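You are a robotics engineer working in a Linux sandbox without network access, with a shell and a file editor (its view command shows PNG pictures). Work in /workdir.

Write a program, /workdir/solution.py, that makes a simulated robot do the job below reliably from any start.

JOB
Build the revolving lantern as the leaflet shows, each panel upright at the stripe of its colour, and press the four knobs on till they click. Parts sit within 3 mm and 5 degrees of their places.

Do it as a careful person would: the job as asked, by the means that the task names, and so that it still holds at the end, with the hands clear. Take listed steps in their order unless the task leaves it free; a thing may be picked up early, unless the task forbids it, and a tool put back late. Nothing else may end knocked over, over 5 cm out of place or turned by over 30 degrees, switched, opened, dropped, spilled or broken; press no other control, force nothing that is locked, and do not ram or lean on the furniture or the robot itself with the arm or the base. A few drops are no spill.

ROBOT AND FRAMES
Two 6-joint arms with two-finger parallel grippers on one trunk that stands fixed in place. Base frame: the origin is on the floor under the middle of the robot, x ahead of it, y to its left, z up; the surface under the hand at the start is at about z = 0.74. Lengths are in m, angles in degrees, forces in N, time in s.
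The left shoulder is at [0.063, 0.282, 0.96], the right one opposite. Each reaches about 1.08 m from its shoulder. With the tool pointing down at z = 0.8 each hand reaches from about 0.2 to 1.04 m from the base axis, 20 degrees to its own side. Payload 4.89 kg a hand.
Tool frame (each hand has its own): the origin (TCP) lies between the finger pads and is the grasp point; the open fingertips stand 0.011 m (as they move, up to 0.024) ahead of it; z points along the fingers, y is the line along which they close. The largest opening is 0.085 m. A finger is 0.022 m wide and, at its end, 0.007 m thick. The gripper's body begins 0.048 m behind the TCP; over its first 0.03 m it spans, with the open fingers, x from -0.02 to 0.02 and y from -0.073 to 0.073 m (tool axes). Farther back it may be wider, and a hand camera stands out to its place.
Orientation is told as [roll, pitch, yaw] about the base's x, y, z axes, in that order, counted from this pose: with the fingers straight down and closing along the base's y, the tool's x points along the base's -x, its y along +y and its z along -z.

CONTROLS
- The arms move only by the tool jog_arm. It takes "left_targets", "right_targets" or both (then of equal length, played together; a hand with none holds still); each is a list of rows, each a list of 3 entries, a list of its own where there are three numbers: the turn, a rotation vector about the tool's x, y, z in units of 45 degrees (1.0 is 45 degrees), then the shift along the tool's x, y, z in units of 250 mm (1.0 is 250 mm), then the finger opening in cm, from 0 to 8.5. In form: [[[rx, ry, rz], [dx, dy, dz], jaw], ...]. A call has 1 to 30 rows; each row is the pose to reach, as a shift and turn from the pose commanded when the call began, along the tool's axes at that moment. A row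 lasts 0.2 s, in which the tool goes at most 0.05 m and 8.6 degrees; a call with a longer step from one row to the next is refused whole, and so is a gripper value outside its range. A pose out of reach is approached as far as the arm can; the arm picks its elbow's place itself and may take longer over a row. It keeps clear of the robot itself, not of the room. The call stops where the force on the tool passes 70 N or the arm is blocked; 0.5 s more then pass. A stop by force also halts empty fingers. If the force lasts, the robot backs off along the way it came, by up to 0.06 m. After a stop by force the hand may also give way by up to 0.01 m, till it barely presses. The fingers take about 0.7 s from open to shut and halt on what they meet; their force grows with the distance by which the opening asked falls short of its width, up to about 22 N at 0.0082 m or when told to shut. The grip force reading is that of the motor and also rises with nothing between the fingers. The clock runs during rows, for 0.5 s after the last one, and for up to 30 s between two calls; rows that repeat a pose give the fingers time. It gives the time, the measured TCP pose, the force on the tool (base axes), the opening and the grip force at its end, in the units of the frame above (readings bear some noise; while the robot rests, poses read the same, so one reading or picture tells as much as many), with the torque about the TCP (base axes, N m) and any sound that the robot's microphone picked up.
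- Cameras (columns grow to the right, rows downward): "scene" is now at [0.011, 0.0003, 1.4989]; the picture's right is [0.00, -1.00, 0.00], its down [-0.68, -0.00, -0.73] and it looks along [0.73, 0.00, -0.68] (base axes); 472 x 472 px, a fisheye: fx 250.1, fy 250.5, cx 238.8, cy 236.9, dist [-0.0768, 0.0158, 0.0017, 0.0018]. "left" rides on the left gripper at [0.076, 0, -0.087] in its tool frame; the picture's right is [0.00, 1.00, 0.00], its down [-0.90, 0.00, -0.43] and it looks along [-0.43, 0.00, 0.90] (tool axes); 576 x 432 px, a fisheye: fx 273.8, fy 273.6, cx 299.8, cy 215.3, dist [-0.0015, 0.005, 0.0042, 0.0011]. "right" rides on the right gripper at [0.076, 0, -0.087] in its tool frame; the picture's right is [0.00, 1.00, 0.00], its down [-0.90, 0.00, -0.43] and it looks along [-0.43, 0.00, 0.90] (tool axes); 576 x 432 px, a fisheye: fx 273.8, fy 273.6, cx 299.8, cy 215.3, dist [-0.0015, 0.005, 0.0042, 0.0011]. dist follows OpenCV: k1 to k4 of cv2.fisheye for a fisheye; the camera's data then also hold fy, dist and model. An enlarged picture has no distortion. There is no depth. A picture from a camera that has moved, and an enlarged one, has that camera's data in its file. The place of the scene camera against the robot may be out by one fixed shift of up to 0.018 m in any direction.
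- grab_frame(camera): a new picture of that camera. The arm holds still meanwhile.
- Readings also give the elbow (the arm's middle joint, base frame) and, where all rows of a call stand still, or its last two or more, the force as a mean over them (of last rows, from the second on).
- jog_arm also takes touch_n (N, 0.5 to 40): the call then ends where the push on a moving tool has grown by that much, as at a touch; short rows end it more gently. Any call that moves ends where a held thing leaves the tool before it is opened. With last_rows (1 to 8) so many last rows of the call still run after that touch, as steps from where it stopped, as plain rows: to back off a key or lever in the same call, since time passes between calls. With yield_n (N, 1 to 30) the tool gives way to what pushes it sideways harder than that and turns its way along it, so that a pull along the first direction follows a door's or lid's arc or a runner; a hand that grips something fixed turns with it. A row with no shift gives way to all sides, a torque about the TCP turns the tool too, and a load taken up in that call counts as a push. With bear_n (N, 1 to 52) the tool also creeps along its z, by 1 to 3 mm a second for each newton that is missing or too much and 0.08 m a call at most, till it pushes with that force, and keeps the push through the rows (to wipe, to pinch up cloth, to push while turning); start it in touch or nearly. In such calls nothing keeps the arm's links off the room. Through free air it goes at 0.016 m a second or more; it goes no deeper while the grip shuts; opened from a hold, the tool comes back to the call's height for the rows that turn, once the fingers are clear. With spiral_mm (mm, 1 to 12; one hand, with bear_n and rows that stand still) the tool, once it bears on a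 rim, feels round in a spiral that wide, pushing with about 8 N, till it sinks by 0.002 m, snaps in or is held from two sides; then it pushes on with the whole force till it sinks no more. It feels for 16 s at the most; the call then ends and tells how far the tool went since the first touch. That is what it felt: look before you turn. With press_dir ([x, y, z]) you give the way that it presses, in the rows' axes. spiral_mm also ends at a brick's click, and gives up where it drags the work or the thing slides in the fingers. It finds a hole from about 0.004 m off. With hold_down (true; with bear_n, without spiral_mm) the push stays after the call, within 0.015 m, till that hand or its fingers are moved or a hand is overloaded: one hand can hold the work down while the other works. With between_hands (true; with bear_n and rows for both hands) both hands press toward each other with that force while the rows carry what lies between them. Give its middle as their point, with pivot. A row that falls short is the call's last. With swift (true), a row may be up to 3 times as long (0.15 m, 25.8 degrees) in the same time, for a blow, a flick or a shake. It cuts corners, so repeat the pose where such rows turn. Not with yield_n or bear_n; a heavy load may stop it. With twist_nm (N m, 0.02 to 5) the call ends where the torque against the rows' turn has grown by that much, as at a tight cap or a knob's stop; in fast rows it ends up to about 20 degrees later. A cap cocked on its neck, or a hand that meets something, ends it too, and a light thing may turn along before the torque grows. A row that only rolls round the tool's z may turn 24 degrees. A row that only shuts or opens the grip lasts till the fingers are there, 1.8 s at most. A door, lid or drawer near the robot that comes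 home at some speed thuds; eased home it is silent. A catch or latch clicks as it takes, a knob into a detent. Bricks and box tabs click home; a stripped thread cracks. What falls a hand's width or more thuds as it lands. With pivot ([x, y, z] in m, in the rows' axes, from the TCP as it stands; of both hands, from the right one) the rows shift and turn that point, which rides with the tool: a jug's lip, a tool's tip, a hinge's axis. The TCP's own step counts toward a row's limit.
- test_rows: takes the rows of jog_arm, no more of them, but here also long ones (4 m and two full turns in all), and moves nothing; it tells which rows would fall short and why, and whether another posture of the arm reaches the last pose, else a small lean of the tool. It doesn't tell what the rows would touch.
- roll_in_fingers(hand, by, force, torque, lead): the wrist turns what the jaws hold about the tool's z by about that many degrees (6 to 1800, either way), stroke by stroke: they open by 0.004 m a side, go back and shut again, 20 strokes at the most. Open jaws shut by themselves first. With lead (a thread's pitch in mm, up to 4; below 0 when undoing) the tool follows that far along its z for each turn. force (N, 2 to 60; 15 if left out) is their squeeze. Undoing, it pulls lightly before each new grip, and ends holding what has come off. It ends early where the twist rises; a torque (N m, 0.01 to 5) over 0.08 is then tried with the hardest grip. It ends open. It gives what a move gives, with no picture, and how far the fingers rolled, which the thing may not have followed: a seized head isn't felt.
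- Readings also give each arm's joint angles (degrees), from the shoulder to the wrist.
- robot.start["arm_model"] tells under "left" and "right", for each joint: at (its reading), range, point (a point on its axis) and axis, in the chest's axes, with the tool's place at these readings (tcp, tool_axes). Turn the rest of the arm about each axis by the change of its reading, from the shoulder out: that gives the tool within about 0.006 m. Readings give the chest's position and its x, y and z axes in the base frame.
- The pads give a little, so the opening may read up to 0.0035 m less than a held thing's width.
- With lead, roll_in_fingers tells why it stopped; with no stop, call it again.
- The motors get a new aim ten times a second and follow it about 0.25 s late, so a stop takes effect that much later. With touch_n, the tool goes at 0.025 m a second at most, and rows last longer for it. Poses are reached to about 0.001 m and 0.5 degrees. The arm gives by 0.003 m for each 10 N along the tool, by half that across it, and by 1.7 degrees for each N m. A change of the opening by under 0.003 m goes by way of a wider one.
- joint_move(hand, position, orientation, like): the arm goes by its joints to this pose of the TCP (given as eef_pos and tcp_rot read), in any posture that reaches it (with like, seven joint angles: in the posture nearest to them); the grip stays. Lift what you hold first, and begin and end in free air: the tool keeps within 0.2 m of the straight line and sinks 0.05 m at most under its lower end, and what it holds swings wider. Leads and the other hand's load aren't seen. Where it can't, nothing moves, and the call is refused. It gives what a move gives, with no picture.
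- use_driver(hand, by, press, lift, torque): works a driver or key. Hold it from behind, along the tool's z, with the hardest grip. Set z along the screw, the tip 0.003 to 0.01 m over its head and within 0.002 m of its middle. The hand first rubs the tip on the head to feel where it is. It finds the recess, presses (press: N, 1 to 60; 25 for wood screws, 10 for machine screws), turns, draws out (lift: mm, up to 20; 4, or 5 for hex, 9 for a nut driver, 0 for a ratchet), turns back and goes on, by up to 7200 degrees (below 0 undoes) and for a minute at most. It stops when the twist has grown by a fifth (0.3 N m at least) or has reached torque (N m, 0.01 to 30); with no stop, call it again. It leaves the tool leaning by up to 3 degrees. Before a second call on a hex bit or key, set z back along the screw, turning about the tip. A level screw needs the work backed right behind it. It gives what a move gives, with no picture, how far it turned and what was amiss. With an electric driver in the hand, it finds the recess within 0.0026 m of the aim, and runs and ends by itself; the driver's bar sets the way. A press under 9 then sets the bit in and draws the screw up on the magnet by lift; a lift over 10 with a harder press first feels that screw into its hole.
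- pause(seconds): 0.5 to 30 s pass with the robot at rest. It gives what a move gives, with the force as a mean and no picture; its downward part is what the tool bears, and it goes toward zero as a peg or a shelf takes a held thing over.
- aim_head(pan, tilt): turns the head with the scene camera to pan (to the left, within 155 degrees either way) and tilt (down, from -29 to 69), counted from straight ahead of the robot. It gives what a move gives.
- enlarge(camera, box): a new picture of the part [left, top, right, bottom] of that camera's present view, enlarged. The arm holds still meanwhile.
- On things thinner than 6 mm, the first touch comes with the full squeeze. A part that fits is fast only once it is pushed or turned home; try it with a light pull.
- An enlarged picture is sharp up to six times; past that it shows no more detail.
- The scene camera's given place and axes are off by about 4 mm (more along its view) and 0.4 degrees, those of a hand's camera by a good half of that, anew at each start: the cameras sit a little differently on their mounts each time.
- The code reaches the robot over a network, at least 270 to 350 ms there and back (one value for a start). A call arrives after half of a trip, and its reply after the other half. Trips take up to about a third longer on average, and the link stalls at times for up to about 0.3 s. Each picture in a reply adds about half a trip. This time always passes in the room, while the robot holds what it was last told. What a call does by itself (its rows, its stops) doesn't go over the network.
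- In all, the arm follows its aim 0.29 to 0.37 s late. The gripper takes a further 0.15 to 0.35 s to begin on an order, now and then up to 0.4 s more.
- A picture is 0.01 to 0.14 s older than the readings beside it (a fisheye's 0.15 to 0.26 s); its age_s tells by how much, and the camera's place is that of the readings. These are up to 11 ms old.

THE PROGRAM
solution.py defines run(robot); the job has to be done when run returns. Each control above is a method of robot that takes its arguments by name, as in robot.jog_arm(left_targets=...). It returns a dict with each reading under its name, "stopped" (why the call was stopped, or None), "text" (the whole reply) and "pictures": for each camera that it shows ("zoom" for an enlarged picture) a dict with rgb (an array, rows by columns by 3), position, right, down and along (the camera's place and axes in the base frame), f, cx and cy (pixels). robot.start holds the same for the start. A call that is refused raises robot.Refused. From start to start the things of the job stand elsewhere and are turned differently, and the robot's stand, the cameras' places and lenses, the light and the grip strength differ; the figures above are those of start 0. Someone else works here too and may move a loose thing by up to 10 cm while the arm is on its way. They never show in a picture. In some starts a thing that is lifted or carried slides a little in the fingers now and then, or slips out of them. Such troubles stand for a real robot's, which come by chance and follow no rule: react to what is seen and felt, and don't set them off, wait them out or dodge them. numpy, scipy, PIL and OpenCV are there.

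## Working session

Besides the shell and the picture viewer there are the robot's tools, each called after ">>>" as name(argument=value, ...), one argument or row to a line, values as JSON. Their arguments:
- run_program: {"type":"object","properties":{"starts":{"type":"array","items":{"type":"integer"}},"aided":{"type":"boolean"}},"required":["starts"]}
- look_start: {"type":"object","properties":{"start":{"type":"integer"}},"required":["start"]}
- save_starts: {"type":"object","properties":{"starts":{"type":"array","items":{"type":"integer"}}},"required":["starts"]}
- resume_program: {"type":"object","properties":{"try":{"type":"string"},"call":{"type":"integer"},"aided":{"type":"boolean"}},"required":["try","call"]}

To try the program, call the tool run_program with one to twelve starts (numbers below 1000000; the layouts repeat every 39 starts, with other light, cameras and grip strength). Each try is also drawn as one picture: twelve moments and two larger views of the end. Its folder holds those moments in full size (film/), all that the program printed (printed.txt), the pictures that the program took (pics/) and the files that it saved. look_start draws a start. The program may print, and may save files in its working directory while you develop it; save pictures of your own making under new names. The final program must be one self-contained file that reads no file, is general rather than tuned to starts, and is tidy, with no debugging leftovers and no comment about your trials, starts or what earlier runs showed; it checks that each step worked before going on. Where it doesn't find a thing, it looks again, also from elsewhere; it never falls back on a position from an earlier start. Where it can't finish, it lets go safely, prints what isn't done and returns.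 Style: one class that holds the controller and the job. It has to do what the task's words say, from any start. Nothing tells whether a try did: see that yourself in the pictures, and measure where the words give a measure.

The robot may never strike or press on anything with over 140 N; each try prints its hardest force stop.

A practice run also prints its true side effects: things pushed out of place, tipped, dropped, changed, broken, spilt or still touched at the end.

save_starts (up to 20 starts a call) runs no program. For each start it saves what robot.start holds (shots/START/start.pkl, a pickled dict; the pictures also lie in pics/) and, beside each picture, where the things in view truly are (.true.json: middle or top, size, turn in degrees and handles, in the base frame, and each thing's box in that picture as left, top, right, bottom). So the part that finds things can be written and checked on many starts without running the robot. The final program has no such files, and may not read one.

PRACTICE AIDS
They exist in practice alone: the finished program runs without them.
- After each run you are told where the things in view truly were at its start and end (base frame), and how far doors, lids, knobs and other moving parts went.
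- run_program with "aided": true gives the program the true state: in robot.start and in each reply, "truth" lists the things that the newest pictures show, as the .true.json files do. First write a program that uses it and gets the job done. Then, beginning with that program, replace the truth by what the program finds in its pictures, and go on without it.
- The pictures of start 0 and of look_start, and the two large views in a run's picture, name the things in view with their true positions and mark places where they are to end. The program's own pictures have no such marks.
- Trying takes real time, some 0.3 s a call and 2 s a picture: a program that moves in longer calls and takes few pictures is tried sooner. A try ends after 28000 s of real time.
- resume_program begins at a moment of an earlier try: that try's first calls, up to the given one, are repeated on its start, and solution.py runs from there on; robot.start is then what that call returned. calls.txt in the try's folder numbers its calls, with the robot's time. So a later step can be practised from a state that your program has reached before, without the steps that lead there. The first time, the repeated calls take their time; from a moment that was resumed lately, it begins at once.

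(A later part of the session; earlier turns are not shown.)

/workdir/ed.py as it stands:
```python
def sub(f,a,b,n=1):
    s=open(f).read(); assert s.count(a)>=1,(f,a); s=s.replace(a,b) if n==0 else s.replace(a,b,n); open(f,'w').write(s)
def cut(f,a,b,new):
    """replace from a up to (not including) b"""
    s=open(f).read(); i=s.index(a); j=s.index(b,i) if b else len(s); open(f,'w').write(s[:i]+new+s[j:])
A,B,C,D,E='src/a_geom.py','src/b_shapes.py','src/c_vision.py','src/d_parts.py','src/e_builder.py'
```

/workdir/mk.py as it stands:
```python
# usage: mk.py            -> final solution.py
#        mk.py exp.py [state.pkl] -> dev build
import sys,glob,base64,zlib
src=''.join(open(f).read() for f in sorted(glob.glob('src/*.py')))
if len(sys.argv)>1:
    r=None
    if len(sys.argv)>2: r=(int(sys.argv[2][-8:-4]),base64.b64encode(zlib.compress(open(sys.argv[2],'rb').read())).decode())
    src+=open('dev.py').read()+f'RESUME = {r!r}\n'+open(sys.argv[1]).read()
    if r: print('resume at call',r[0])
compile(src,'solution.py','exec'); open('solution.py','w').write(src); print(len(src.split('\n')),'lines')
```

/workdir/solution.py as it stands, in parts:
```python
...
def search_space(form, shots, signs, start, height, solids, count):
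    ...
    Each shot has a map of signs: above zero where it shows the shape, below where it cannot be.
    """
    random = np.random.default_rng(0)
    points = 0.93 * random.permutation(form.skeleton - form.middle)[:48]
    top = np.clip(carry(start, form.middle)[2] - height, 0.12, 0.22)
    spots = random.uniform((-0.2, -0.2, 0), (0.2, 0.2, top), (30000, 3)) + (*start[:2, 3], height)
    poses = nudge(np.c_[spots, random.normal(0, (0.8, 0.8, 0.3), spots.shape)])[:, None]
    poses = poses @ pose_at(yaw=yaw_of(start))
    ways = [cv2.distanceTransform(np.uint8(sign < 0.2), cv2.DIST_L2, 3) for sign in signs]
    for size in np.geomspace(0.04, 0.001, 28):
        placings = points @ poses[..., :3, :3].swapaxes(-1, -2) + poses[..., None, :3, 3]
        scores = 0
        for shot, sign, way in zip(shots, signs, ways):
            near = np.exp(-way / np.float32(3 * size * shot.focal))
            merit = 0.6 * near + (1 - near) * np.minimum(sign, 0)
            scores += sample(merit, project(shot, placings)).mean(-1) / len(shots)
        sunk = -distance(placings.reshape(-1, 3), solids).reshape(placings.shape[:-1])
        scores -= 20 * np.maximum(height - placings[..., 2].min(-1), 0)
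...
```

```bash
cd /workdir && python - <<'E'
from ed import *
sub(C,"    ways = [cv2.distanceTransform(np.uint8(sign < 0.2), cv2.DIST_L2, 3) for sign in signs]\n",
"    ways = [cv2.distanceTransform(np.uint8(sign < 0.2), cv2.DIST_L2, 3).clip(0, 1e4)\n            for sign in signs]\n")
E
python mk.py && awk 'length>100' solution.py; grep -n "^class \|^def run\|print(" solution.py; cp solution.py bak/final_v3.py; mkdir -p bak/s5 && cp src/*.py bak/s5/; cat src/e_builder.py
```

```text
1933 lines
908:class LanternBuilder:
1898:                print(f"Setback: {setback}.")
1919:                print(f"Not done: {trouble}.")
1925:            print(f"Giving up: {trouble}.")
1928:        print(f"Not built in: {', '.join(missing)}." if missing else "The lantern is built.")
1931:def run(robot):


# -------------------------------------------------------------------------------------- builder

class LanternBuilder:
    """The controller and the job. A step that goes wrong raises RuntimeError."""

    def __init__(self, robot):
        self.robot = robot
        self.readings = start = dict(robot.start)
        self.lens = start["pictures"]
        self.shoulder = {hand: start["chest position"] + np.dot(
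            start["arm_model"][hand]["point"][0], start["chest axes"]) for hand in HANDS}
        self.aim = {hand: self.tool(hand) for hand in HANDS}
        self.jaw = dict.fromkeys(HANDS, WIDE_OPEN)
        self.mount_error = dict.fromkeys(HANDS, np.eye(4))
        self.load = dict.fromkeys(HANDS)
        self.clicked = False
        self.setbacks = 0
        self.table = 0.74
        self.fixtures = placed(pose_at(self.table * Z), [block((550, 1300), 800, (0, 190))])
        self.work_area = None
        self.things = {}
        self.built = {}
        self.drawn = {}
        for kind in ("floor", "post block", "rack", "frame", "drum", "candle"):
            self.add_thing(kind, kind)
        for k in range(4):
            self.add_thing(f"knob {k}", "knob")
            self.add_thing(f"post {k}", "post", "post block", (0, POST_SLOTS[k], 11), -90, 19)
            self.add_thing(f"panel {k}", "panel", "rack", (PANEL_SLOTS[k], 0, 8), 0, 18)

    # ---------------------------------------------------------------------------- what is where

    def add_thing(self, name, kind, holder=None, position=(0, 0, 0), yaw=0, sunk=0):
        self.things[name] = Record(kind=kind, pose=pose_at(np.array(position) * MM, yaw),
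                                   holder=holder, sunk=sunk * MM, colour=None, home=None, fall=None)

    def contents(self, holder):
        return [name for name, thing in self.things.items() if thing.holder == holder]

    def others(self, name):
        return [other for other in self.things if other != name]

    def relocate(self, name, pose):
        """Notes a thing's new pose; what stands in it goes along."""
        change = pose @ inverse(self.things[name].pose)
        for other in [name, *self.contents(name)]:
            self.things[other].pose = change @ self.things[other].pose

    def solids(self, names):
        return [solid for name in names for solid in
                placed(self.things[name].pose, SHAPES[self.things[name].kind].solids)]

    def outline(self, names):
        things = [self.things[name] for name in names]
        return np.concatenate([carry(thing.pose, SHAPES[thing.kind].skeleton) for thing in things])

    def obstacles(self, left_out=(), extra=()):
        names = [name for name in self.things if name not in left_out]
        table = placed(pose_at(self.table * Z), [block((500, 1400), 900, (-50, 0))])
        return Record(solids=self.solids(names) + self.fixtures + table + list(extra),
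                      points=self.outline(names))

    def seat(self, place):
        return self.things[place.holder].pose @ place.seat if place.holder else place.seat

    def height(self, name, place):
        """How far a part is above its seat."""
        return self.things[name].pose[2, 3] - self.seat(place)[2, 3]

    def parts_for(self, place):
        """The parts that fit a place of the lantern and are not yet built in."""
        return [name for name, thing in self.things.items() if name not in self.built.values()
                and (thing.kind, thing.colour) == (place.kind, place.colour)]

    def held(self, hand):
        return [self.load[hand].name] if self.load[hand] else []

    def arm_solids(self, hand):
        """An arm from its elbow on."""
        tool, arm = self.tool(hand), self.posture(hand, self.tool(hand))
        links = [solid for point in (arm.links[14::3] if arm else ())
                 for solid in placed(pose_at(point), [rod(60, 60)])]
        return placed(tool, gripper_solids(self.gap(hand))) + links

    # ------------------------------------------------------------------------------------ moving

    def tool(self, hand):
        return tool_at(self.readings[f"{hand}_eef_pos"], *self.readings[f"{hand}_tcp_rot"][::-1])

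    def gap(self, hand):
        return float(np.clip(self.readings[f"{hand}_finger_gap"], 0, WIDE_OPEN))

    def posture(self, hand, pose):
        return arm_posture(self.shoulder[hand], SIDE[hand], pose)

    def raised(self, hand, pose, least, most):
        """A tool's pose raised by the least height, and on toward the most while it is in reach."""
        while least < most and self.posture(hand, shifted(pose, (least + 0.015) * Z)):
            least += 0.005
        return shifted(pose, least * Z)

    def take_readings(self, reply):
        self.readings.update(reply)
        self.clicked |= "snap" in str(reply.get("heard"))
        for hand, load in self.load.items():
            if load:
                self.things[load.name].pose = self.tool(hand) @ load.in_hand

    def jog(self, hand, poses, **options):
        """Takes a tool through poses, one a row; tells whether it was stopped on the way."""
        for first in range(0, len(poses), 30):
            chunk = poses[first:first + 30]
            rows = [[(Rotation.from_matrix(step[:3, :3]).as_rotvec(degrees=True) / 45).tolist(),
                     (step[:3, 3] / 0.25).tolist(), self.jaw[hand] * 100]
                    for step in inverse(self.aim[hand]) @ np.array(chunk)]
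            self.take_readings(self.robot.jog_arm(**{f"{hand}_targets": rows}, **options))
            tool, stopped = self.tool(hand), bool(self.readings["stopped"])
            strayed = gap_between(chunk[-1], tool) > 0.005 or turn_between(chunk[-1], tool) > 2
            self.aim[hand] = between(chunk[-1], tool, 1 if stopped or strayed else 0.05)
            self.check_loads()
            if stopped:
                return True
        return False

    def check_loads(self):
        """Notes a part that has left the fingers, or a post that now hangs in them by its pin."""
        for hand, load in self.load.items():
            if not load or self.gap(hand) > 0.5 * load.kit.width:
                continue
            thing, tool = self.things[load.name], self.tool(hand)
            if thing.kind != "post" or self.gap(hand) < 0.003:
                self.note_fall(load)
                raise RuntimeError(f"{load.name} slipped out of the fingers")
            tips = carry(tool, fingertip(self.gap(hand)) * Z)
            drop = (carry(thing.pose, POST_TOP * MM * Z) - tips)[2] + 0.008
            if drop > 0.02:
                thing.pose = shifted(thing.pose, -drop * Z)
                load.in_hand = inverse(tool) @ thing.pose

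    def glide(self, hand, goal, way=None):
        """Goes through free air, straight or along the way that a function of 0 to 1 gives."""
        start = self.aim[hand]
        way = way or (lambda share: between(start, goal, share))
        turn = sum(turn_between(way(share), way(share + 0.25)) for share in (0, 0.25, 0.5, 0.75))
        count = int(np.ceil(max(gap_between(start, goal) / 0.025, turn / 4.5))) + 1
        shares = (1 - np.cos(np.linspace(0, np.pi, count + 1)[1:])) / 2
        if self.jog(hand, [way(share) for share in shares] + [goal]):
            raise RuntimeError(f"the {hand} arm was stopped: {self.readings['stopped']}")

    def feel(self, hand, goal, force, pace=0.004):
        """Goes straight toward a pose by the pace a row; tells whether it touched on the way."""
        start = self.aim[hand]
        count = int(max(gap_between(start, goal) / pace, turn_between(start, goal) / 2)) + 1
        shares = np.linspace(0, 1, count + 1)[1:]
        return self.jog(hand, [between(start, goal, share) for share in shares], touch_n=force)

    def set_jaw(self, hand, opening):
        self.jaw[hand] = min(opening, WIDE_OPEN)
        self.jog(hand, [self.aim[hand]])

    def body(self, opening, load=None):
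        """What moves with a tool, in its frame; the fingers' very ends may come close to things."""
        solids = gripper_solids(opening)
        for end in solids[:4]:
            end.pose[2, 3] -= 0.004
        if load:
            solids += placed(load.in_hand, SHAPES[self.things[load.name].kind].solids)
        return Record(solids=solids, points=skeleton(solids, 0.012))

    def room(self, hand, pose, body, obstacles):
        """The least distance from an arm to the obstacles; below zero if it cannot be there."""
        arm = self.posture(hand, pose)
        if arm is None:
            return -1.0
        room = clearance(carry(pose, body.points), obstacles.solids)
        room = clearance(obstacles.points, placed(pose, body.solids), room)
        return clearance(arm.links[12:], obstacles.solids, room + LINK_RADIUS) - LINK_RADIUS

    def coordinates(self, hand, pose):
        """A tool's position and angles, with the yaw counted the way its wrist has to turn."""
        angles, arm = tool_angles(pose), self.posture(hand, pose)
        if arm is not None:
            angles[0] = arm.heading + arm.turn + wrap(angles[0] - arm.heading - arm.turn)
        return np.r_[pose[:3, 3], angles]

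    def route(self, hand, goal, margin=0.018):
        """The stops of a clear way to a pose; it runs above the things wherever the arm can."""
        body = self.body(self.gap(hand), self.load[hand])
        obstacles = self.obstacles(self.held(hand), self.arm_solids(OTHER[hand]))
        ends = np.array([self.coordinates(hand, pose) for pose in (self.aim[hand], goal)])

        def room_at(stop):
            return self.room(hand, tool_at(stop[:3], *stop[3:]), body, obstacles)

        def is_clear(first, second):
            length = np.linalg.norm(second[:3] - first[:3]) + 0.003 * abs(second - first)[3:].sum()
            share = 0
            while share < 1:
                stop = first + share * (second - first)
                room = room_at(stop)
                away = np.linalg.norm(ends[:, :3] - stop[:3], axis=1)
                needed = np.maximum(end_rooms, np.where(away < 0.03, -1, -0.02))
                if room < min(margin, *(needed - 0.003 + 0.15 * away)):
                    return False
                share += np.clip(room, 0.006, 0.04) / (length + 1e-6)
            return True

        end_rooms = np.array([room_at(end) for end in ends])
        under = -carry(goal, body.points)[:, 2].min() + goal[2, 3]
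        clear_height = self.table + TALLEST + under
        stops = [*ends] + [np.r_[end[0] - back, end[1], height, end[3:]] for end in ends
                           for back in (0, 0.04, 0.1) for height in (end[2], clear_height + 0.025)]
        random = np.random.default_rng(self.setbacks)
        for scale in (1, 1, 0.4) * 50:
            stop = ends[0] + np.clip(random.uniform(-0.3, 1.3), 0, 1) * (ends[1] - ends[0])
            stop[:3] += scale * random.uniform((-0.25, -0.2, -0.02), (0.1, 0.2, 0.2))
            stops.append(stop)
        stops = np.array([stop for k, stop in enumerate(stops)
                          if k < 2 or self.posture(hand, tool_at(stop[:3], *stop[3:]))])
        low = np.clip((clear_height + 0.02 - stops[:, 2]) / 0.04, 0, 1)
        steps = stops[:, None] - stops
        costs = (np.linalg.norm(steps[..., :3], axis=2) + 0.05
                 + np.linalg.norm(steps[..., :2], axis=2) * 2 * np.maximum(low[:, None], low))
        cleared = set()
        for _ in range(400):
            before = dijkstra(costs, indices=1, return_predecessors=True)[1]
            path = [0]
            while path[-1] >= 0 and path[-1] != 1:
                path.append(before[path[-1]])
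            if path[-1] < 0:
                break
            for first, second in set(zip(path, path[1:])) - cleared:
                if first > 1 and room_at(stops[first]) < 0.005:
                    costs[first] = costs[:, first] = np.inf
                elif not is_clear(stops[first], stops[second]):
                    costs[first, second] = costs[second, first] = np.inf
                else:
                    cleared.add((first, second))
            if cleared.issuperset(zip(path, path[1:])):
                return stops[path]
        if margin > 0.006:
            return self.route(hand, goal, margin - 0.0065)
        raise RuntimeError(f"there is no clear way for the {hand} hand")

    def travel(self, hand, goal):
        if gap_between(self.aim[hand], goal) < 0.004 and turn_between(self.aim[hand], goal) < 2:
            return
        for stop in self.route(hand, goal)[1:]:
            start = self.coordinates(hand, self.aim[hand])
            if abs(stop - start)[3] > 350:
                start[3] = stop[3] + wrap(start[3] - stop[3])

            def way(share, start=start, stop=stop):
                mixed = start + share * (stop - start)
                return tool_at(mixed[:3], *mixed[3:])

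            self.glide(hand, way(1), way)

    def park(self, hand):
        self.travel(hand, tool_at((0.5, SIDE[hand] * 0.5, self.table + 0.38)))

    def station(self, hand):
        """Sends a hand to where it sees the lantern from the side."""
        bearing = -SIDE[hand] * 42
        position = carry(pose_at(self.things["floor"].pose[:3, 3], bearing), (-0.29, 0, 0.33))
        self.travel(hand, tool_at(position, bearing, -35))
        self.open_wide(hand)

    def open_wide(self, hand):
        if self.jaw[hand] < WIDE_OPEN and not self.load[hand]:
            self.set_jaw(hand, WIDE_OPEN)

    def move_in(self, hand, goal):
        """Travels to a pose, after the other arm has made room for it."""
        other = OTHER[hand]
        arm = Record(solids=self.arm_solids(other), points=self.tool(other)[None, :3, 3])
        beyond = SIDE[other] * (goal[1, 3] - self.things["floor"].pose[1, 3])
        if beyond > 0.13 or self.room(hand, goal, self.body(WIDE_OPEN), arm) < 0.05:
            self.park(other)
        self.travel(hand, goal)

    # ------------------------------------------------------------------------------------ seeing

    def look(self, hands, points=None):
        """Shots from the hands' cameras, enlarged to take in the points, or else wide ones."""
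        self.take_readings(self.robot.pause(seconds=0.5))
        shots = []
        for hand in hands:
            lens, tool = self.lens[hand], self.tool(hand)
            size = np.array(lens["rgb"].shape[1::-1])
            corner, side = np.array([lens["cx"] - 165, 0]), 330
            if points is not None:
                rays = unit(carry(inverse(tool @ CAMERA_MOUNT), points))
                angles = unit(rays[:, :2]) * np.arccos(rays[:, 2:])
                pixels = (lens["cx"], lens["cy"]) + lens["f"] * angles
                low, high = np.clip([pixels.min(0) - 12, pixels.max(0) + 12], 0, size)
< truncated lines 306-748 >
...(1) < 0.025)
        if not free.any():
            raise RuntimeError(f"there is no free spot for {name}")
        cost = (np.linalg.norm((poses - thing.pose)[:, :2, 3], axis=1)
                - 2 * np.minimum(room.min(1), 0.08) + 2 * np.maximum(poses[:, 0, 3] - 0.82, 0))
        return poses[free][cost[free].argsort()]

    def colour_of(self, name):
        return self.things[name].colour or OWN_COLOUR.get(self.things[name].kind)

    def fit_fallen(self, name, shots, guesses):
        """The best fit of a part near any of the guesses, by its edges and its colour."""
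        form = SHAPES[self.things[name].kind]
        fits = [self.fit(name, shots, FALLEN, guess @ pose_at(form.middle), guess)
                for guess in guesses]
        for fit in fits:
            fit.match *= colour_share(form, fit.pose, shots, self.colour_of(name)) ** 0.5
        return best_of(fits)

    def search_fallen(self, name):
        """Finds how a large part that was dropped has come to rest, near where it fell."""
        thing = self.things[name]
        form, colour = SHAPES[thing.kind], self.colour_of(name)
        spot = carry(thing.fall.pose, form.middle)
        spot[2] = self.table + np.clip(0.6 * (thing.fall.pose[2, 3] - self.table), 0.06, 0.12)
        shots, signs = self.close_shots(hand_for(spot), spot, SEARCH_VIEWS), []
        others = self.solids(self.others(name))
        alike = self.solids(other for other, like in self.things.items() if other != name and (
            colour in (self.colour_of(other), *SHAPES[like.kind].colours)))
        for shot in shots:
            add_colours(shot, self.table)
            sign = np.maximum(shot.colours[colour], 0.4 - 0.4 * uncovered(shot, others, self.table))
            signs.append((sign - 0.4) * shot.open * uncovered(shot, alike, self.table))
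        near = [solid for solid in others if gap_between(solid.pose, pose_at(spot)) < 0.2]
        place = thing.fall.place
        guesses = [self.seat(place), self.seat(thing.home or place), thing.fall.pose]
        guesses += search_space(form, shots, signs, thing.fall.pose, self.table, near, 3)
        fit = self.fit_fallen(name, shots, guesses)
        if thing.kind == "post" and lean_of(fit.pose) > 8:
            ends = [fit.pose, fit.pose @ pose_at(2 * form.middle, roll=180)]
            fit = self.fit_fallen(name, shots, [
                turn_to_grooves(end @ pose_at(yaw=roll), shots)
                for end in ends for roll in (0, 22, 45, 68)])
        fit = self.fit_fallen(name, shots, [fit.pose])
        if fit.match < GOOD_MATCH:
            raise RuntimeError(f"{name} is not in sight")
        thing.pose = turn_to_grooves(fit.pose, shots) if thing.kind == "post" else fit.pose
        thing.fall.pose = thing.pose
        if place.holder == "floor" and gap_between(thing.pose, self.seat(place)) < 0.008:
            thing.holder, thing.sunk = place.holder, place.entry

    def study(self, name):
        """Sees whether a small part that was dropped stands or lies, and which way."""
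        thing = self.things[name]
        spot = np.r_[self.outline([name]).mean(0)[:2], self.table]
        shots = self.close_shots(hand_for(spot), spot, SEARCH_VIEWS[:3], self.outline([name]))
        guesses = [pose_at(spot)] + [lying(thing.kind, spot, yaw) for yaw in range(0, 360, 30)]
        fit = best_of(self.fit(name, shots, guess=guess) for guess in guesses)
        fit = self.fit(name, shots, guess=fit.pose)
        if fit.match < GOOD_MATCH:
            raise RuntimeError(f"{name} is not where it was")
        thing.pose = fit.pose
        if thing.kind == "candle" and lean_of(fit.pose) > 45:
            ends = [fit.pose, fit.pose @ pose_at(2 * SHAPES["candle"].middle, pitch=180)]
            thing.pose = max(ends, key=lambda pose: fit_shape(
                SHAPES["wick"], pose, shots, (0.3, 0.3, 0, 0, 0, 0)).match)

    def plan_righting(self, name):
        """A plan that sets a lying part upright, or else lays it with its top toward the robot."""
        spots, kind = self.free_spots(name)[:, :3, 3], self.things[name].kind
        for spot in spots[::len(spots) // 4 + 1]:
            if kind in SMALL:
                ways = [(pose_at(spot + 0.006 * Z), RIGHTING[kind])] + [
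                    (lying(kind, spot, yaw), TURNING[kind]) for yaw in (180, 140, -140, 100, -100)]
            else:
                ways = [(pose_at(spot, yaw), RIGHTING[kind]) for yaw in range(0, 360, 45)]
            for pose, kit in ways:
                with suppress(RuntimeError):
                    return self.plan([name], place_in(None, pose), kit)
        raise RuntimeError(f"no hand can set {name} upright")

    def recover(self, name):
        """Finds a part that was dropped, and stands it up if it cannot be used as it lies."""
        thing = self.things[name]
        for _ in range(4):
            (self.study if thing.kind in SMALL else self.search_fallen)(name)
            if lean_of(thing.pose) < 8 or thing.kind not in RIGHTING:
                thing.fall = None
                return
            load = self.plan_righting(name)
            self.pick_up(load)
            self.set_down(load)
        raise RuntimeError(f"{name} does not stay upright")

    def sits(self, name, place, shots):
        """Whether the shots show a part in its place."""
        thing, seat = self.things[name], self.seat(place)
        if not self.confirm(name, shots, SEATED):
            return False
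        thing.pose[2, 3] = max(thing.pose[2, 3], seat[2, 3])
        period = SHAPES[thing.kind].period
        twist = wrap(yaw_of(thing.pose) - yaw_of(seat), period) if period else 0
        return gap_between(thing.pose, seat) < 0.0025 and max(lean_of(thing.pose), abs(twist)) < 4

    # ------------------------------------------------------------------- bringing things in reach

    def in_the_way(self, name, shift):
        """The things that something would run into or hem in if it were slid by a shift."""
        outline = self.outline([name, *self.contents(name)])
        outline = outline[outline[:, 2] < self.table + 0.04]
        steps = np.linspace(0, 1, int(np.linalg.norm(shift) / 0.01) + 2)
        swept = np.concatenate([outline + share * shift for share in steps])
        return [other for other, thing in self.things.items() if other != name and not thing.holder
                and clearance(swept, self.solids([other])) + 0.001
                < clearance(outline, self.solids([other]), 0.036 if thing.kind in SMALL else 0.007)]

    def best_shift(self, name, effort):
        """The shift toward the robot that best trades its length against the effort after it."""
        start = self.things[name].pose
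        best, least = np.zeros(3), min(effort(), 20)
        for length, bearing in product(np.arange(0.01, 0.16, 0.01), (0, 8, -8, 15, -15)):
            shift = -length * (start @ pose_at(yaw=bearing))[:3, 0]
            cost = 0.3 + length / 0.05 + abs(bearing) / 30
            if cost < least:
                cost += sum(0.7 if self.things[other].kind in SMALL else np.inf
                            for other in self.in_the_way(name, shift))
            if cost < least:
                self.relocate(name, shifted(start, shift))
                least, best = min((least, best), (cost + effort(), shift), key=lambda pair: pair[0])
                self.relocate(name, start)
        return best

    def set_aside(self, name):
        """Moves a small part out of the lanes in which the floor and the rack may be drawn."""
        taken = [solid for slider, length in product(DRAWING, (0.08, 0.16))
                 for solid in placed(self.things[slider].pose @ pose_at((-length, 0, 0)),
                                     SHAPES[slider].solids)]
        load = self.plan([name], place_in(None, pose_at(self.free_spots(name, taken)[0, :3, 3])))
        self.pick_up(load)
        self.set_down(load)

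    def slide(self, name, plan, shift, slack=0.0):
        """Slides the floor or the rack along the table, and notes how far it went."""
        hand, start = plan.hand, self.things[name].pose
        begin = self.tool(hand)
        self.feel(hand, shifted(self.aim[hand], shift + slack * unit(shift)), 35, 0.003)
        went = (self.tool(hand) - begin)[:3, 3] * (1, 1, 0)
        self.relocate(name, shifted(start, went - slack * unit(shift)))
        if slack:
            self.glide(hand, shifted(self.aim[hand], -slack * unit(shift)))
        self.let_go(hand, plan.kit.opening)
        self.open_wide(hand)
        found = self.confirm(name, self.look([hand], self.outline([name])), DRAGGED)
        self.drawn[name] = self.drawn.get(name, 0) + (self.things[name].pose - start)[:3, 3]
        if not found or gap_between(self.things[name].pose, shifted(start, shift)) > 0.02:
            raise RuntimeError(f"the {name} did not slide as far as it should")

    def draw_nearer(self, name, handle, effort):
        """Draws the floor or the rack toward the robot by a handle, if that is of use."""
        self.put_in_order()
        shift = self.best_shift(name, effort)
        if not shift.any():
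            return
        for other in self.in_the_way(name, shift):
            self.set_aside(other)
        goal = place_in(None, shifted(self.things[handle].pose, shift))
        plan = self.plan([handle], goal, DRAWING[name])
        self.grasp(plan)
        self.slide(name, plan, shift)

    def ease(self, name, pose, rise):
        """The effort of the easiest grip on a part at a pose, for the hand on the part's side."""
        thing = self.things[name]
        stances = self.stances(hand_for(thing.pose[:3, 3]), HANDLING[thing.kind], pose, rise)
        return min((stance.effort for stance in stances), default=np.inf)

    def bring_rack_in_reach(self):
        """Allows for the farthest panel to tip away from the robot in its slot."""
        panels = sorted(self.contents("rack"), key=lambda name: self.things[name].pose[0, 3])
        farthest, yaw = self.things[panels[-1]], wrap(yaw_of(self.things["rack"].pose), 180)
        self.draw_nearer("rack", panels[0], lambda: 2 * self.ease(
            panels[-1], pose_at(farthest.pose[:3, 3], yaw, RACK_LEAN), LIFT))

    def bring_floor_in_reach(self):
        self.draw_nearer("floor", "floor", lambda: 2 * max(
            self.ease(self.parts_for(place)[0], self.seat(place),
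                      place.entry + HANDLING[place.kind].hover) for place in FARTHEST_PLACES))

    def shove_back(self, name):
        """Returns the floor or the rack to where it stood before it was drawn nearer."""
        if np.linalg.norm(self.drawn[name]) > 0.025:
            goal = place_in(None, shifted(self.things[name].pose, -self.drawn[name]))
            plan = self.plan([name], goal, SHOVING[name])
            self.approach(plan)
            self.slide(name, plan, -self.drawn[name], SHOVE_GAP * MM)

    # ----------------------------------------------------------------------------------- the job

    def take_stock(self):
        """Finds all things. The leaflet stands behind the floor, and the table runs across."""
        floor = self.things["floor"].pose
        self.fixtures = placed(floor, [block((240, 400), 280, (0, 340))])
        self.work_area, = placed(floor, [block((-180, 100), 560, 10)])
        missing = self.survey()
        if missing:
            raise RuntimeError(f"not in sight: {', '.join(missing)}")

    def empty_hands(self, but_for=None):
        for load in self.load.values():
            if load and load.place is not but_for:
                self.put_back(load)

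    def put_in_order(self, place=None):
        """Puts back what is held and not meant for the place, and sees to what has fallen."""
        self.empty_hands(place)
        for name, thing in self.things.items():
            if thing.fall and not thing.holder and not any(self.load.values()):
                self.recover(name)

    def check_in(self, name, place):
        """Counts a part as built in if it is seen to sit in its place, or was heard to click."""
        if self.sits(name, place, self.look_at("floor", name)) or self.clicked:
            self.built[place.title], self.things[name].fall, self.clicked = name, None, False
        return place.title in self.built

    def mount(self, place):
        """Brings a part to its place in the lantern and makes sure that it sits there."""
        self.put_in_order(place)
        names = self.parts_for(place)
        left_in = [name for name in names if self.things[name].holder == "floor"]
        if left_in:
            for hand in HANDS:
                self.station(hand)
            if self.check_in(left_in[0], place):
                return
        load = self.load["left"] or self.load["right"]
        if not load:
            load = self.plan(left_in or names, place)
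            self.pick_up(load)
        if not self.insert(load, place):
            self.put_back(load)
            raise RuntimeError(f"{load.name} does not go into its place")
        self.leave(load, place)
        if not self.check_in(load.name, place):
            raise RuntimeError(f"{load.name} does not sit in its place")

    def attempt(self, step, *arguments):
        """Tries a step a few times, and looks over the whole table after each setback."""
        for count in range(ATTEMPTS):
            try:
                if count:
                    self.survey()
                return step(*arguments)
            except (RuntimeError, ValueError, self.robot.Refused) as setback:
                print(f"Setback: {setback}.")
                self.setbacks += 1
        raise RuntimeError(f"the step '{step.__name__.replace('_', ' ')}' failed again and again")

    def build(self):
        for step in (self.calibrate, self.take_stock, self.bring_rack_in_reach,
                     self.bring_floor_in_reach):
            self.attempt(step)
        for place in LEAFLET_STEPS:
            if place.kind == "panel" and self.contents("rack"):
                with suppress(RuntimeError):
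                    self.attempt(self.bring_rack_in_reach)
            self.attempt(self.mount, place)

    def tidy_up(self):
        """Sets down what is held, returns what was drawn nearer and takes the hands away."""
        steps = [(self.empty_hands,)] + [(self.shove_back, name) for name in list(self.drawn)[::-1]]
        for step in steps + [(self.park, hand) for hand in HANDS]:
            try:
                self.attempt(*step)
            except RuntimeError as trouble:
                print(f"Not done: {trouble}.")

    def do_job(self):
        try:
            self.build()
        except RuntimeError as trouble:
            print(f"Giving up: {trouble}.")
        self.tidy_up()
        missing = [place.title for place in LEAFLET_STEPS if place.title not in self.built]
        print(f"Not built in: {', '.join(missing)}." if missing else "The lantern is built.")


def run(robot):
    LanternBuilder(robot).do_job()
```

>>> run_program(
  starts=[2028,2030,2032,2033,2034,2035,2040,2041,2042,2043],
)

```text
start 2028: the program ran to its end; ended at 1438 s after 634 calls; force stops 0; side effects: none; picture: runs/051_start2028/film.png
truly, at the start (base frame, m): stub candle middle [0.705, -0.151, 0.759], turned 117.0 degrees; picture drum middle [1.027, 0.469, 0.784], turned 104.0 degrees; grooved post middle [0.799, -0.258, 0.836], turned -105.0 degrees; grooved post middle [0.785, -0.308, 0.836], turned -105.0 degrees; grooved post middle [0.771, -0.358, 0.836], turned -105.0 degrees; grooved post middle [0.757, -0.408, 0.836], turned -105.0 degrees; red blossom panel middle [0.808, 0.167, 0.813], turned -90.0 degrees; yellow butterfly panel middle [0.724, 0.166, 0.813], turned -90.0 degrees; green lotus panel middle [0.85, 0.167, 0.813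], turned -90.0 degrees; blue moon panel middle [0.766, 0.167, 0.813], turned -90.0 degrees; top frame middle [0.969, -0.231, 0.744], turned -84.0 degrees; corner knob middle [0.632, 0.235, 0.752], turned 111.0 degrees; corner knob middle [0.683, 0.429, 0.752], turned -81.0 degrees; corner knob middle [0.914, 0.31, 0.752], turned 56.0 degrees; corner knob middle [0.712, 0.293, 0.752], turned 76.0 degrees; post block middle [0.778, -0.333, 0.755], turned -105.0 degrees
truly, at the end (base frame, m): stub candle middle [0.82, -0.043, 0.769], turned 36.0 degrees; picture drum middle [0.82, -0.02, 0.846], turned 63.0 degrees; grooved post middle [0.887, 0.044, 0.835], turned 179.0 degrees; grooved post middle [0.757, 0.045, 0.835], turned -91.0 degrees; grooved post middle [0.755, -0.084, 0.835], turned -1.0 degrees; grooved post middle [0.885, -0.087, 0.835], turned 89.0 degrees; red blossom panel middle [0.755, -0.02, 0.835], turned -91.0 degrees; yellow butterfly panel middle [0.819, -0.086, 0.835], turned -1.0 degrees; green lotus panel middle [0.885, -0.022, 0.835], turned -91.0 degrees; blue moon panel middle [0.822, 0.045, 0.835], turned 0.0 degrees; top frame middle [0.822, -0.02, 0.906], turned -1.0 degrees; corner knob middle [0.755, -0.084, 0.923], turned 89.0 degrees; corner knob middle [0.757, 0.045, 0.923], turned -122.0 degrees; corner knob middle [0.887, 0.044, 0.923], turned 35.0 degrees; corner knob middle [0.885, -0.087, 0.923], turned 33.0 degrees
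The lantern is built.

start 2030: the program ran to its end; ended at 1674 s after 689 calls; force stops 0; side effects: none; picture: runs/051_start2030/film.png
truly, at the start (base frame, m): stub candle middle [0.814, -0.276, 0.759], turned -75.0 degrees; picture drum middle [0.913, 0.378, 0.784], turned 153.0 degrees; grooved post middle [0.722, -0.24, 0.836], turned -94.0 degrees; grooved post middle [0.718, -0.292, 0.836], turned -94.0 degrees; grooved post middle [0.715, -0.344, 0.836], turned -94.0 degrees; grooved post middle [0.711, -0.396, 0.836], turned -94.0 degrees; red blossom panel middle [0.944, 0.095, 0.813], turned -101.0 degrees; yellow butterfly panel middle [0.862, 0.11, 0.813], turned -101.0 degrees; green lotus panel middle [0.986, 0.087, 0.813], turned -101.0 degrees; blue moon panel middle [0.903, 0.103, 0.813], turned -101.0 degrees; top frame middle [0.756, -0.593, 0.744], turned -177.0 degrees; corner knob middle [0.741, 0.201, 0.752], turned 96.0 degrees; corner knob middle [0.829, 0.395, 0.752], turned -4.0 degrees; corner knob middle [0.866, 0.225, 0.752], turned -93.0 degrees; corner knob middle [0.81, 0.298, 0.752], turned 173.0 degrees; post block middle [0.717, -0.318, 0.755], turned -94.0 degrees
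truly, at the end (base frame, m): stub candle middle [0.873, -0.126, 0.769], turned -173.0 degrees; picture drum middle [0.872, -0.103, 0.846], turned 118.0 degrees; grooved post middle [0.933, -0.034, 0.835], turned -176.0 degrees; grooved post middle [0.803, -0.043, 0.835], turned -86.0 degrees; grooved post middle [0.811, -0.172, 0.835], turned 4.0 degrees; grooved post middle [0.941, -0.164, 0.835], turned 93.0 degrees; red blossom panel middle [0.806, -0.107, 0.835], turned -86.0 degrees; yellow butterfly panel middle [0.875, -0.167, 0.835], turned -177.0 degrees; green lotus panel middle [0.936, -0.098, 0.835], turned -86.0 degrees; blue moon panel middle [0.867, -0.039, 0.835], turned -176.0 degrees; top frame middle [0.873, -0.103, 0.906], turned -176.0 degrees; corner knob middle [0.933, -0.034, 0.923], turned 81.0 degrees; corner knob middle [0.811, -0.172, 0.923], turned -59.0 degrees; corner knob middle [0.803, -0.043, 0.923], turned -148.0 degrees; corner knob middle [0.941, -0.164, 0.923], turned 125.0 degrees
The lantern is built.

start 2032: the program ran to its end; ended at 1437 s after 637 calls; force stops 0; side effects: none; picture: runs/051_start2032/film.png
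truly, at the start (base frame, m): stub candle middle [0.712, -0.232, 0.759], turned -120.0 degrees; picture drum middle [0.691, 0.273, 0.784], turned -135.0 degrees; grooved post middle [0.775, -0.149, 0.836], turned -88.0 degrees; grooved post middle [0.777, -0.201, 0.836], turned -88.0 degrees; grooved post middle [0.778, -0.253, 0.836], turned -88.0 degrees; grooved post middle [0.78, -0.305, 0.836], turned -88.0 degrees; red blossom panel middle [0.892, 0.223, 0.813], turned -90.0 degrees; yellow butterfly panel middle [0.808, 0.224, 0.813], turned -90.0 degrees; green lotus panel middle [0.934, 0.223, 0.813], turned -90.0 degrees; blue moon panel middle [0.85, 0.223, 0.813], turned -90.0 degrees; top frame middle [0.953, -0.219, 0.744], turned 61.0 degrees; corner knob middle [0.637, 0.388, 0.752], turned -155.0 degrees; corner knob middle [0.727, 0.398, 0.752], turned -138.0 degrees; corner knob middle [0.89, 0.41, 0.752], turned -162.0 degrees; corner knob middle [0.84, 0.376, 0.752], turned -14.0 degrees; post block middle [0.778, -0.227, 0.755], turned -88.0 degrees
truly, at the end (base frame, m): stub candle middle [0.823, 0.008, 0.769], turned -58.0 degrees; picture drum middle [0.823, 0.031, 0.846], turned -155.0 degrees; grooved post middle [0.888, 0.097, 0.835], turned -179.0 degrees; grooved post middle [0.758, 0.095, 0.835], turned -89.0 degrees; grooved post middle [0.76, -0.035, 0.835], turned 1.0 degrees; grooved post middle [0.889, -0.034, 0.835], turned 91.0 degrees; red blossom panel middle [0.758, 0.03, 0.835], turned -89.0 degrees; yellow butterfly panel middle [0.825, -0.034, 0.835], turned 0.0 degrees; green lotus panel middle [0.888, 0.032, 0.835], turned -89.0 degrees; blue moon panel middle [0.822, 0.096, 0.835], turned 1.0 degrees; top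 frame middle [0.825, 0.031, 0.906], turned 91.0 degrees; corner knob middle [0.758, 0.095, 0.923], turned 168.0 degrees; corner knob middle [0.759, -0.035, 0.923], turned -157.0 degrees; corner knob middle [0.888, 0.097, 0.923], turned 178.0 degrees; corner knob middle [0.889, -0.034, 0.923], turned -35.0 degrees
The lantern is built.

start 2033: the program ran to its end; ended at 1394 s after 613 calls; force stops 0; side effects: none; picture: runs/051_start2033/film.png
truly, at the start (base frame, m): stub candle middle [0.901, -0.436, 0.759], turned 57.0 degrees; picture drum middle [1.039, 0.358, 0.784], turned -104.0 degrees; grooved post middle [0.749, -0.194, 0.836], turned -70.0 degrees; grooved post middle [0.766, -0.243, 0.836], turned -70.0 degrees; grooved post middle [0.784, -0.292, 0.836], turned -70.0 degrees; grooved post middle [0.802, -0.341, 0.836], turned -70.0 degrees; red blossom panel middle [0.801, 0.189, 0.813], turned -101.0 degrees; yellow butterfly panel middle [0.719, 0.205, 0.813], turned -101.0 degrees; green lotus panel middle [0.842, 0.18, 0.813], turned -101.0 degrees; blue moon panel middle [0.76, 0.197, 0.813], turned -101.0 degrees; top frame middle [1.018, -0.305, 0.744], turned -173.0 degrees; corner knob middle [0.651, 0.369, 0.752], turned 154.0 degrees; corner knob middle [0.712, 0.384, 0.752], turned -135.0 degrees; corner knob middle [0.753, 0.329, 0.752], turned 19.0 degrees; corner knob middle [0.825, 0.315, 0.752], turned 68.0 degrees; post block middle [0.775, -0.267, 0.755], turned -70.0 degrees
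truly, at the end (base frame, m): stub candle middle [0.821, -0.043, 0.769], turned 56.0 degrees; picture drum middle [0.822, -0.02, 0.846], turned -145.0 degrees; grooved post middle [0.888, 0.045, 0.835], turned 180.0 degrees; grooved post middle [0.758, 0.045, 0.835], turned -90.0 degrees; grooved post middle [0.757, -0.084, 0.835], turned -1.0 degrees; grooved post middle [0.887, -0.086, 0.835], turned 90.0 degrees; red blossom panel middle [0.757, -0.019, 0.835], turned 90.0 degrees; yellow butterfly panel middle [0.821, -0.085, 0.835], turned 179.0 degrees; green lotus panel middle [0.887, -0.021, 0.835], turned 90.0 degrees; blue moon panel middle [0.823, 0.045, 0.835], turned -179.0 degrees; top frame middle [0.823, -0.02, 0.906], turned 180.0 degrees; corner knob middle [0.757, -0.085, 0.923], turned 137.0 degrees; corner knob middle [0.758, 0.045, 0.923], turned -154.0 degrees; corner knob middle [0.888, 0.045, 0.923], turned -2.0 degrees; corner knob middle [0.887, -0.086, 0.923], turned 28.0 degrees
The lantern is built.

start 2034: the program ran to its end; ended at 2930 s after 1360 calls; force stops 0; side effects: none; picture: runs/051_start2034/film.png
truly, at the start (base frame, m): stub candle middle [0.645, -0.241, 0.759], turned -138.0 degrees; picture drum middle [0.716, 0.3, 0.784], turned 120.0 degrees; grooved post middle [0.749, -0.196, 0.836], turned -84.0 degrees; grooved post middle [0.755, -0.248, 0.836], turned -84.0 degrees; grooved post middle [0.76, -0.3, 0.836], turned -84.0 degrees; grooved post middle [0.765, -0.352, 0.836], turned -84.0 degrees; red blossom panel middle [0.928, 0.243, 0.813], turned -89.0 degrees; yellow butterfly panel middle [0.844, 0.241, 0.813], turned -89.0 degrees; green lotus panel middle [0.97,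 0.244, 0.813], turned -89.0 degrees; blue moon panel middle [0.886, 0.242, 0.813], turned -89.0 degrees; top frame middle [0.934, -0.216, 0.744], turned -54.0 degrees; corner knob middle [0.671, 0.396, 0.752], turned -120.0 degrees; corner knob middle [0.718, 0.525, 0.752], turned -152.0 degrees; corner knob middle [0.807, 0.428, 0.752], turned -45.0 degrees; corner knob middle [0.921, 0.525, 0.752], turned -102.0 degrees; post block middle [0.757, -0.274, 0.755], turned -84.0 degrees
truly, at the end (base frame, m): stub candle middle [0.821, 0.007, 0.769], turned 161.0 degrees; picture drum middle [0.821, 0.03, 0.846], turned 101.0 degrees; grooved post middle [0.886, 0.096, 0.835], turned -180.0 degrees; grooved post middle [0.756, 0.095, 0.835], turned -90.0 degrees; grooved post middle [0.756, -0.035, 0.835], turned 0.0 degrees; grooved post middle [0.887, -0.035, 0.835], turned 90.0 degrees; red blossom panel middle [0.756, 0.03, 0.835], turned -90.0 degrees; yellow butterfly panel middle [0.821, -0.035, 0.835], turned -1.0 degrees; green lotus panel middle [0.886, 0.031, 0.835], turned -90.0 degrees; blue moon panel middle [0.821, 0.095, 0.835], turned 1.0 degrees; top frame middle [0.822, 0.03, 0.906], turned 0.0 degrees; corner knob middle [0.756, 0.095, 0.923], turned 127.0 degrees; corner knob middle [0.887, -0.035, 0.923], turned 169.0 degrees; corner knob middle [0.756, -0.035, 0.923], turned -92.0 degrees; corner knob middle [0.886, 0.096, 0.923], turned -130.0 degrees
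Setback: drum does not sit in its place.
Setback: the fingers missed knob 3.
Setback: knob 3 does not go into its place.
Setback: knob 0 does not go into its place.
Setback: knob 1 slipped out of the fingers.
The lantern is built.

start 2035: the program ran to its end; ended at 1373 s after 604 calls; force stops 0; side effects: none; picture: runs/051_start2035/film.png
truly, at the start (base frame, m): stub candle middle [0.683, -0.377, 0.759], turned -29.0 degrees; picture drum middle [0.957, 0.284, 0.784], turned 125.0 degrees; grooved post middle [0.793, -0.273, 0.836], turned -77.0 degrees; grooved post middle [0.804, -0.324, 0.836], turned -77.0 degrees; grooved post middle [0.816, -0.374, 0.836], turned -77.0 degrees; grooved post middle [0.827, -0.425, 0.836], turned -77.0 degrees; red blossom panel middle [0.808, 0.084, 0.813], turned -86.0 degrees; yellow butterfly panel middle [0.724, 0.077, 0.813], turned -86.0 degrees; green lotus panel middle [0.85, 0.087, 0.813], turned -86.0 degrees; blue moon panel middle [0.766, 0.08, 0.813], turned -86.0 degrees; top frame middle [0.783, -0.634, 0.744], turned -1.0 degrees; corner knob middle [0.737, 0.194, 0.752], turned 106.0 degrees; corner knob middle [0.777, 0.326, 0.752], turned -73.0 degrees; corner knob middle [0.846, 0.225, 0.752], turned 81.0 degrees; corner knob middle [0.693, 0.288, 0.752], turned -111.0 degrees; panel block middle [0.79, 0.082, 0.753], turned -86.0 degrees
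truly, at the end (base frame, m): stub candle middle [0.824, -0.142, 0.769], turned -89.0 degrees; picture drum middle [0.825, -0.119, 0.846], turned 90.0 degrees; grooved post middle [0.89, -0.054, 0.835], turned 180.0 degrees; grooved post middle [0.76, -0.054, 0.835], turned -90.0 degrees; grooved post middle [0.759, -0.183, 0.835], turned 0.0 degrees; grooved post middle [0.889, -0.185, 0.835], turned 90.0 degrees; red blossom panel middle [0.759, -0.119, 0.835], turned -90.0 degrees; yellow butterfly panel middle [0.823, -0.184, 0.835], turned 179.0 degrees; green lotus panel middle [0.889, -0.119, 0.835], turned -90.0 degrees; blue moon panel middle [0.825, -0.054, 0.835], turned 1.0 degrees; top frame middle [0.826, -0.119, 0.906], turned 0.0 degrees; corner knob middle [0.889, -0.185, 0.923], turned 66.0 degrees; corner knob middle [0.759, -0.183, 0.923], turned -33.0 degrees; corner knob middle [0.76, -0.054, 0.923], turned 60.0 degrees; corner knob middle [0.89, -0.054, 0.923], turned -129.0 degrees
The lantern is built.

start 2040: the program ran to its end; ended at 1332 s after 597 calls; force stops 0; side effects: none; picture: runs/051_start2040/film.png
truly, at the start (base frame, m): stub candle middle [0.824, -0.338, 0.759], turned -102.0 degrees; picture drum middle [0.952, 0.475, 0.784], turned 133.0 degrees; grooved post middle [0.697, -0.125, 0.836], turned -69.0 degrees; grooved post middle [0.715, -0.174, 0.836], turned -69.0 degrees; grooved post middle [0.734, -0.222, 0.836], turned -69.0 degrees; grooved post middle [0.752, -0.271, 0.836], turned -69.0 degrees; red blossom panel middle [0.784, 0.27, 0.813], turned -94.0 degrees; yellow butterfly panel middle [0.701, 0.276, 0.813], turned -94.0 degrees; green lotus panel middle [0.826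, 0.267, 0.813], turned -94.0 degrees; blue moon panel middle [0.742, 0.273, 0.813], turned -94.0 degrees; top frame middle [0.899, -0.132, 0.744], turned -95.0 degrees; corner knob middle [0.629, 0.446, 0.752], turned -144.0 degrees; corner knob middle [0.671, 0.494, 0.752], turned -156.0 degrees; corner knob middle [0.926, 0.327, 0.752], turned -72.0 degrees; corner knob middle [0.775, 0.475, 0.752], turned -12.0 degrees; panel block middle [0.767, 0.271, 0.753], turned -94.0 degrees
truly, at the end (base frame, m): stub candle middle [0.82, 0.056, 0.769], turned -162.0 degrees; picture drum middle [0.82, 0.079, 0.846], turned 93.0 degrees; grooved post middle [0.886, 0.144, 0.835], turned 180.0 degrees; grooved post middle [0.756, 0.144, 0.835], turned -90.0 degrees; grooved post middle [0.755, 0.015, 0.835], turned 0.0 degrees; grooved post middle [0.885, 0.014, 0.835], turned 90.0 degrees; red blossom panel middle [0.755, 0.079, 0.835], turned 90.0 degrees; yellow butterfly panel middle [0.819, 0.015, 0.835], turned 179.0 degrees; green lotus panel middle [0.885, 0.078, 0.835], turned 90.0 degrees; blue moon panel middle [0.82, 0.144, 0.835], turned -180.0 degrees; top frame middle [0.821, 0.08, 0.906], turned -90.0 degrees; corner knob middle [0.755, 0.015, 0.923], turned 175.0 degrees; corner knob middle [0.885, 0.014, 0.923], turned 166.0 degrees; corner knob middle [0.886, 0.144, 0.923], turned -93.0 degrees; corner knob middle [0.756, 0.144, 0.923], turned -51.0 degrees
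The lantern is built.

start 2041: the program ran to its end; ended at 1507 s after 674 calls; force stops 0; side effects: none; picture: runs/051_start2041/film.png
truly, at the start (base frame, m): stub candle middle [0.858, -0.312, 0.759], turned -39.0 degrees; picture drum middle [1.041, 0.418, 0.784], turned 70.0 degrees; grooved post middle [0.761, -0.174, 0.836], turned -99.0 degrees; grooved post middle [0.753, -0.226, 0.836], turned -99.0 degrees; grooved post middle [0.745, -0.277, 0.836], turned -99.0 degrees; grooved post middle [0.737, -0.328, 0.836], turned -99.0 degrees; red blossom panel middle [0.795, 0.259, 0.813], turned -77.0 degrees; yellow butterfly panel middle [0.713, 0.24, 0.813], turned -77.0 degrees; green lotus panel middle [0.836, 0.269, 0.813], turned -77.0 degrees; blue moon panel middle [0.754, 0.249, 0.813], turned -77.0 degrees; top frame middle [0.96, -0.194, 0.744], turned 90.0 degrees; corner knob middle [0.68, 0.405, 0.752], turned 96.0 degrees; corner knob middle [0.832, 0.441, 0.752], turned -88.0 degrees; corner knob middle [0.928, 0.378, 0.752], turned -117.0 degrees; corner knob middle [0.745, 0.475, 0.752], turned -13.0 degrees; panel block middle [0.778, 0.255, 0.753], turned -77.0 degrees
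truly, at the end (base frame, m): picture drum middle [0.872, 0.031, 0.846], turned 35.0 degrees; grooved post middle [0.936, 0.098, 0.835], turned -179.0 degrees; grooved post middle [0.939, -0.032, 0.835], turned 92.0 degrees; grooved post middle [0.806, 0.094, 0.835], turned -88.0 degrees; grooved post middle [0.809, -0.035, 0.835], turned 1.0 degrees; red blossom panel middle [0.807, 0.029, 0.835], turned -88.0 degrees; yellow butterfly panel middle [0.873, -0.034, 0.835], turned 1.0 degrees; green lotus panel middle [0.936, 0.034, 0.835], turned -89.0 degrees; blue moon panel middle [0.87, 0.096, 0.835], turned 2.0 degrees; top frame middle [0.873, 0.032, 0.906], turned -179.0 degrees; corner knob middle [0.806, 0.094, 0.923], turned 56.0 degrees; corner knob middle [0.809, -0.035, 0.923], turned -126.0 degrees; corner knob middle [0.936, 0.098, 0.923], turned -135.0 degrees; corner knob middle [0.939, -0.032, 0.923], turned -72.0 degrees
Setback: frame slipped out of the fingers.
The lantern is built.

start 2042: the program ran to its end; ended at 1444 s after 629 calls; force stops 0; side effects: none; picture: runs/051_start2042/film.png
truly, at the start (base frame, m): stub candle middle [0.779, -0.483, 0.759], turned -18.0 degrees; picture drum middle [0.754, 0.479, 0.784], turned -48.0 degrees; grooved post middle [0.697, -0.215, 0.836], turned -107.0 degrees; grooved post middle [0.682, -0.265, 0.836], turned -107.0 degrees; grooved post middle [0.667, -0.315, 0.836], turned -107.0 degrees; grooved post middle [0.652, -0.364, 0.836], turned -107.0 degrees; red blossom panel middle [0.876, 0.153, 0.813], turned -75.0 degrees; yellow butterfly panel middle [0.795, 0.132, 0.813], turned -75.0 degrees; green lotus panel middle [0.917, 0.164, 0.813], turned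 -75.0 degrees; blue moon panel middle [0.836, 0.142, 0.813], turned -75.0 degrees; top frame middle [0.925, -0.299, 0.744], turned 12.0 degrees; corner knob middle [0.704, 0.119, 0.752], turned 164.0 degrees; corner knob middle [0.701, 0.312, 0.752], turned 151.0 degrees; corner knob middle [0.628, 0.171, 0.752], turned 30.0 degrees; corner knob middle [0.877, 0.319, 0.752], turned 21.0 degrees; post block middle [0.675, -0.29, 0.755], turned -107.0 degrees
truly, at the end (base frame, m): stub candle middle [0.824, -0.09, 0.769], turned -55.0 degrees; picture drum middle [0.823, -0.067, 0.846], turned -112.0 degrees; grooved post middle [0.884, 0.002, 0.835], turned -177.0 degrees; grooved post middle [0.892, -0.128, 0.835], turned 93.0 degrees; grooved post middle [0.754, -0.006, 0.835], turned -87.0 degrees; grooved post middle [0.762, -0.135, 0.835], turned 3.0 degrees; red blossom panel middle [0.757, -0.07, 0.835], turned -87.0 degrees; yellow butterfly panel middle [0.826, -0.132, 0.835], turned 3.0 degrees; green lotus panel middle [0.887, -0.063, 0.835], turned -87.0 degrees; blue moon panel middle [0.818, -0.002, 0.835], turned 4.0 degrees; top frame middle [0.824, -0.067, 0.906], turned 3.0 degrees; corner knob middle [0.892, -0.128, 0.923], turned 147.0 degrees; corner knob middle [0.762, -0.135, 0.923], turned 118.0 degrees; corner knob middle [0.754, -0.006, 0.923], turned 34.0 degrees; corner knob middle [0.884, 0.002, 0.923], turned 4.0 degrees
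Setback: drum slipped out of the fingers.
The lantern is built.

start 2043: the program ran to its end; ended at 1566 s after 679 calls; force stops 0; side effects: none; picture: runs/051_start2043/film.png
truly, at the start (base frame, m): stub candle middle [0.646, -0.422, 0.759], turned -152.0 degrees; picture drum middle [1.062, 0.334, 0.784], turned 30.0 degrees; grooved post middle [0.758, -0.227, 0.836], turned -87.0 degrees; grooved post middle [0.761, -0.279, 0.836], turned -87.0 degrees; grooved post middle [0.763, -0.331, 0.836], turned -87.0 degrees; grooved post middle [0.766, -0.383, 0.836], turned -87.0 degrees; red blossom panel middle [0.931, 0.118, 0.813], turned -94.0 degrees; yellow butterfly panel middle [0.847, 0.124, 0.813], turned -94.0 degrees; green lotus panel middle [0.973, 0.116, 0.813], turned -94.0 degrees; blue moon panel middle [0.889, 0.121, 0.813], turned -94.0 degrees; top frame middle [0.935, -0.271, 0.744], turned 171.0 degrees; corner knob middle [0.759, 0.074, 0.752], turned -150.0 degrees; corner knob middle [0.745, 0.413, 0.752], turned -26.0 degrees; corner knob middle [0.657, 0.194, 0.752], turned 154.0 degrees; corner knob middle [0.734, 0.301, 0.752], turned 38.0 degrees; post block middle [0.762, -0.305, 0.755], turned -87.0 degrees
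truly, at the end (base frame, m): stub candle middle [0.822, -0.093, 0.769], turned 167.0 degrees; picture drum middle [0.822, -0.07, 0.846], turned -11.0 degrees; grooved post middle [0.888, -0.005, 0.835], turned 180.0 degrees; grooved post middle [0.758, -0.005, 0.835], turned -90.0 degrees; grooved post middle [0.757, -0.134, 0.835], turned 0.0 degrees; grooved post middle [0.887, -0.135, 0.835], turned 90.0 degrees; red blossom panel middle [0.757, -0.069, 0.835], turned -90.0 degrees; yellow butterfly panel middle [0.822, -0.135, 0.835], turned 179.0 degrees; green lotus panel middle [0.887, -0.07, 0.835], turned -90.0 degrees; blue moon panel middle [0.822, -0.005, 0.835], turned 0.0 degrees; top frame middle [0.824, -0.07, 0.906], turned 180.0 degrees; corner knob middle [0.888, -0.005, 0.923], turned -149.0 degrees; corner knob middle [0.758, -0.005, 0.923], turned -66.0 degrees; corner knob middle [0.887, -0.135, 0.923], turned 133.0 degrees; corner knob middle [0.757, -0.134, 0.923], turned -2.0 degrees
The lantern is built.
```

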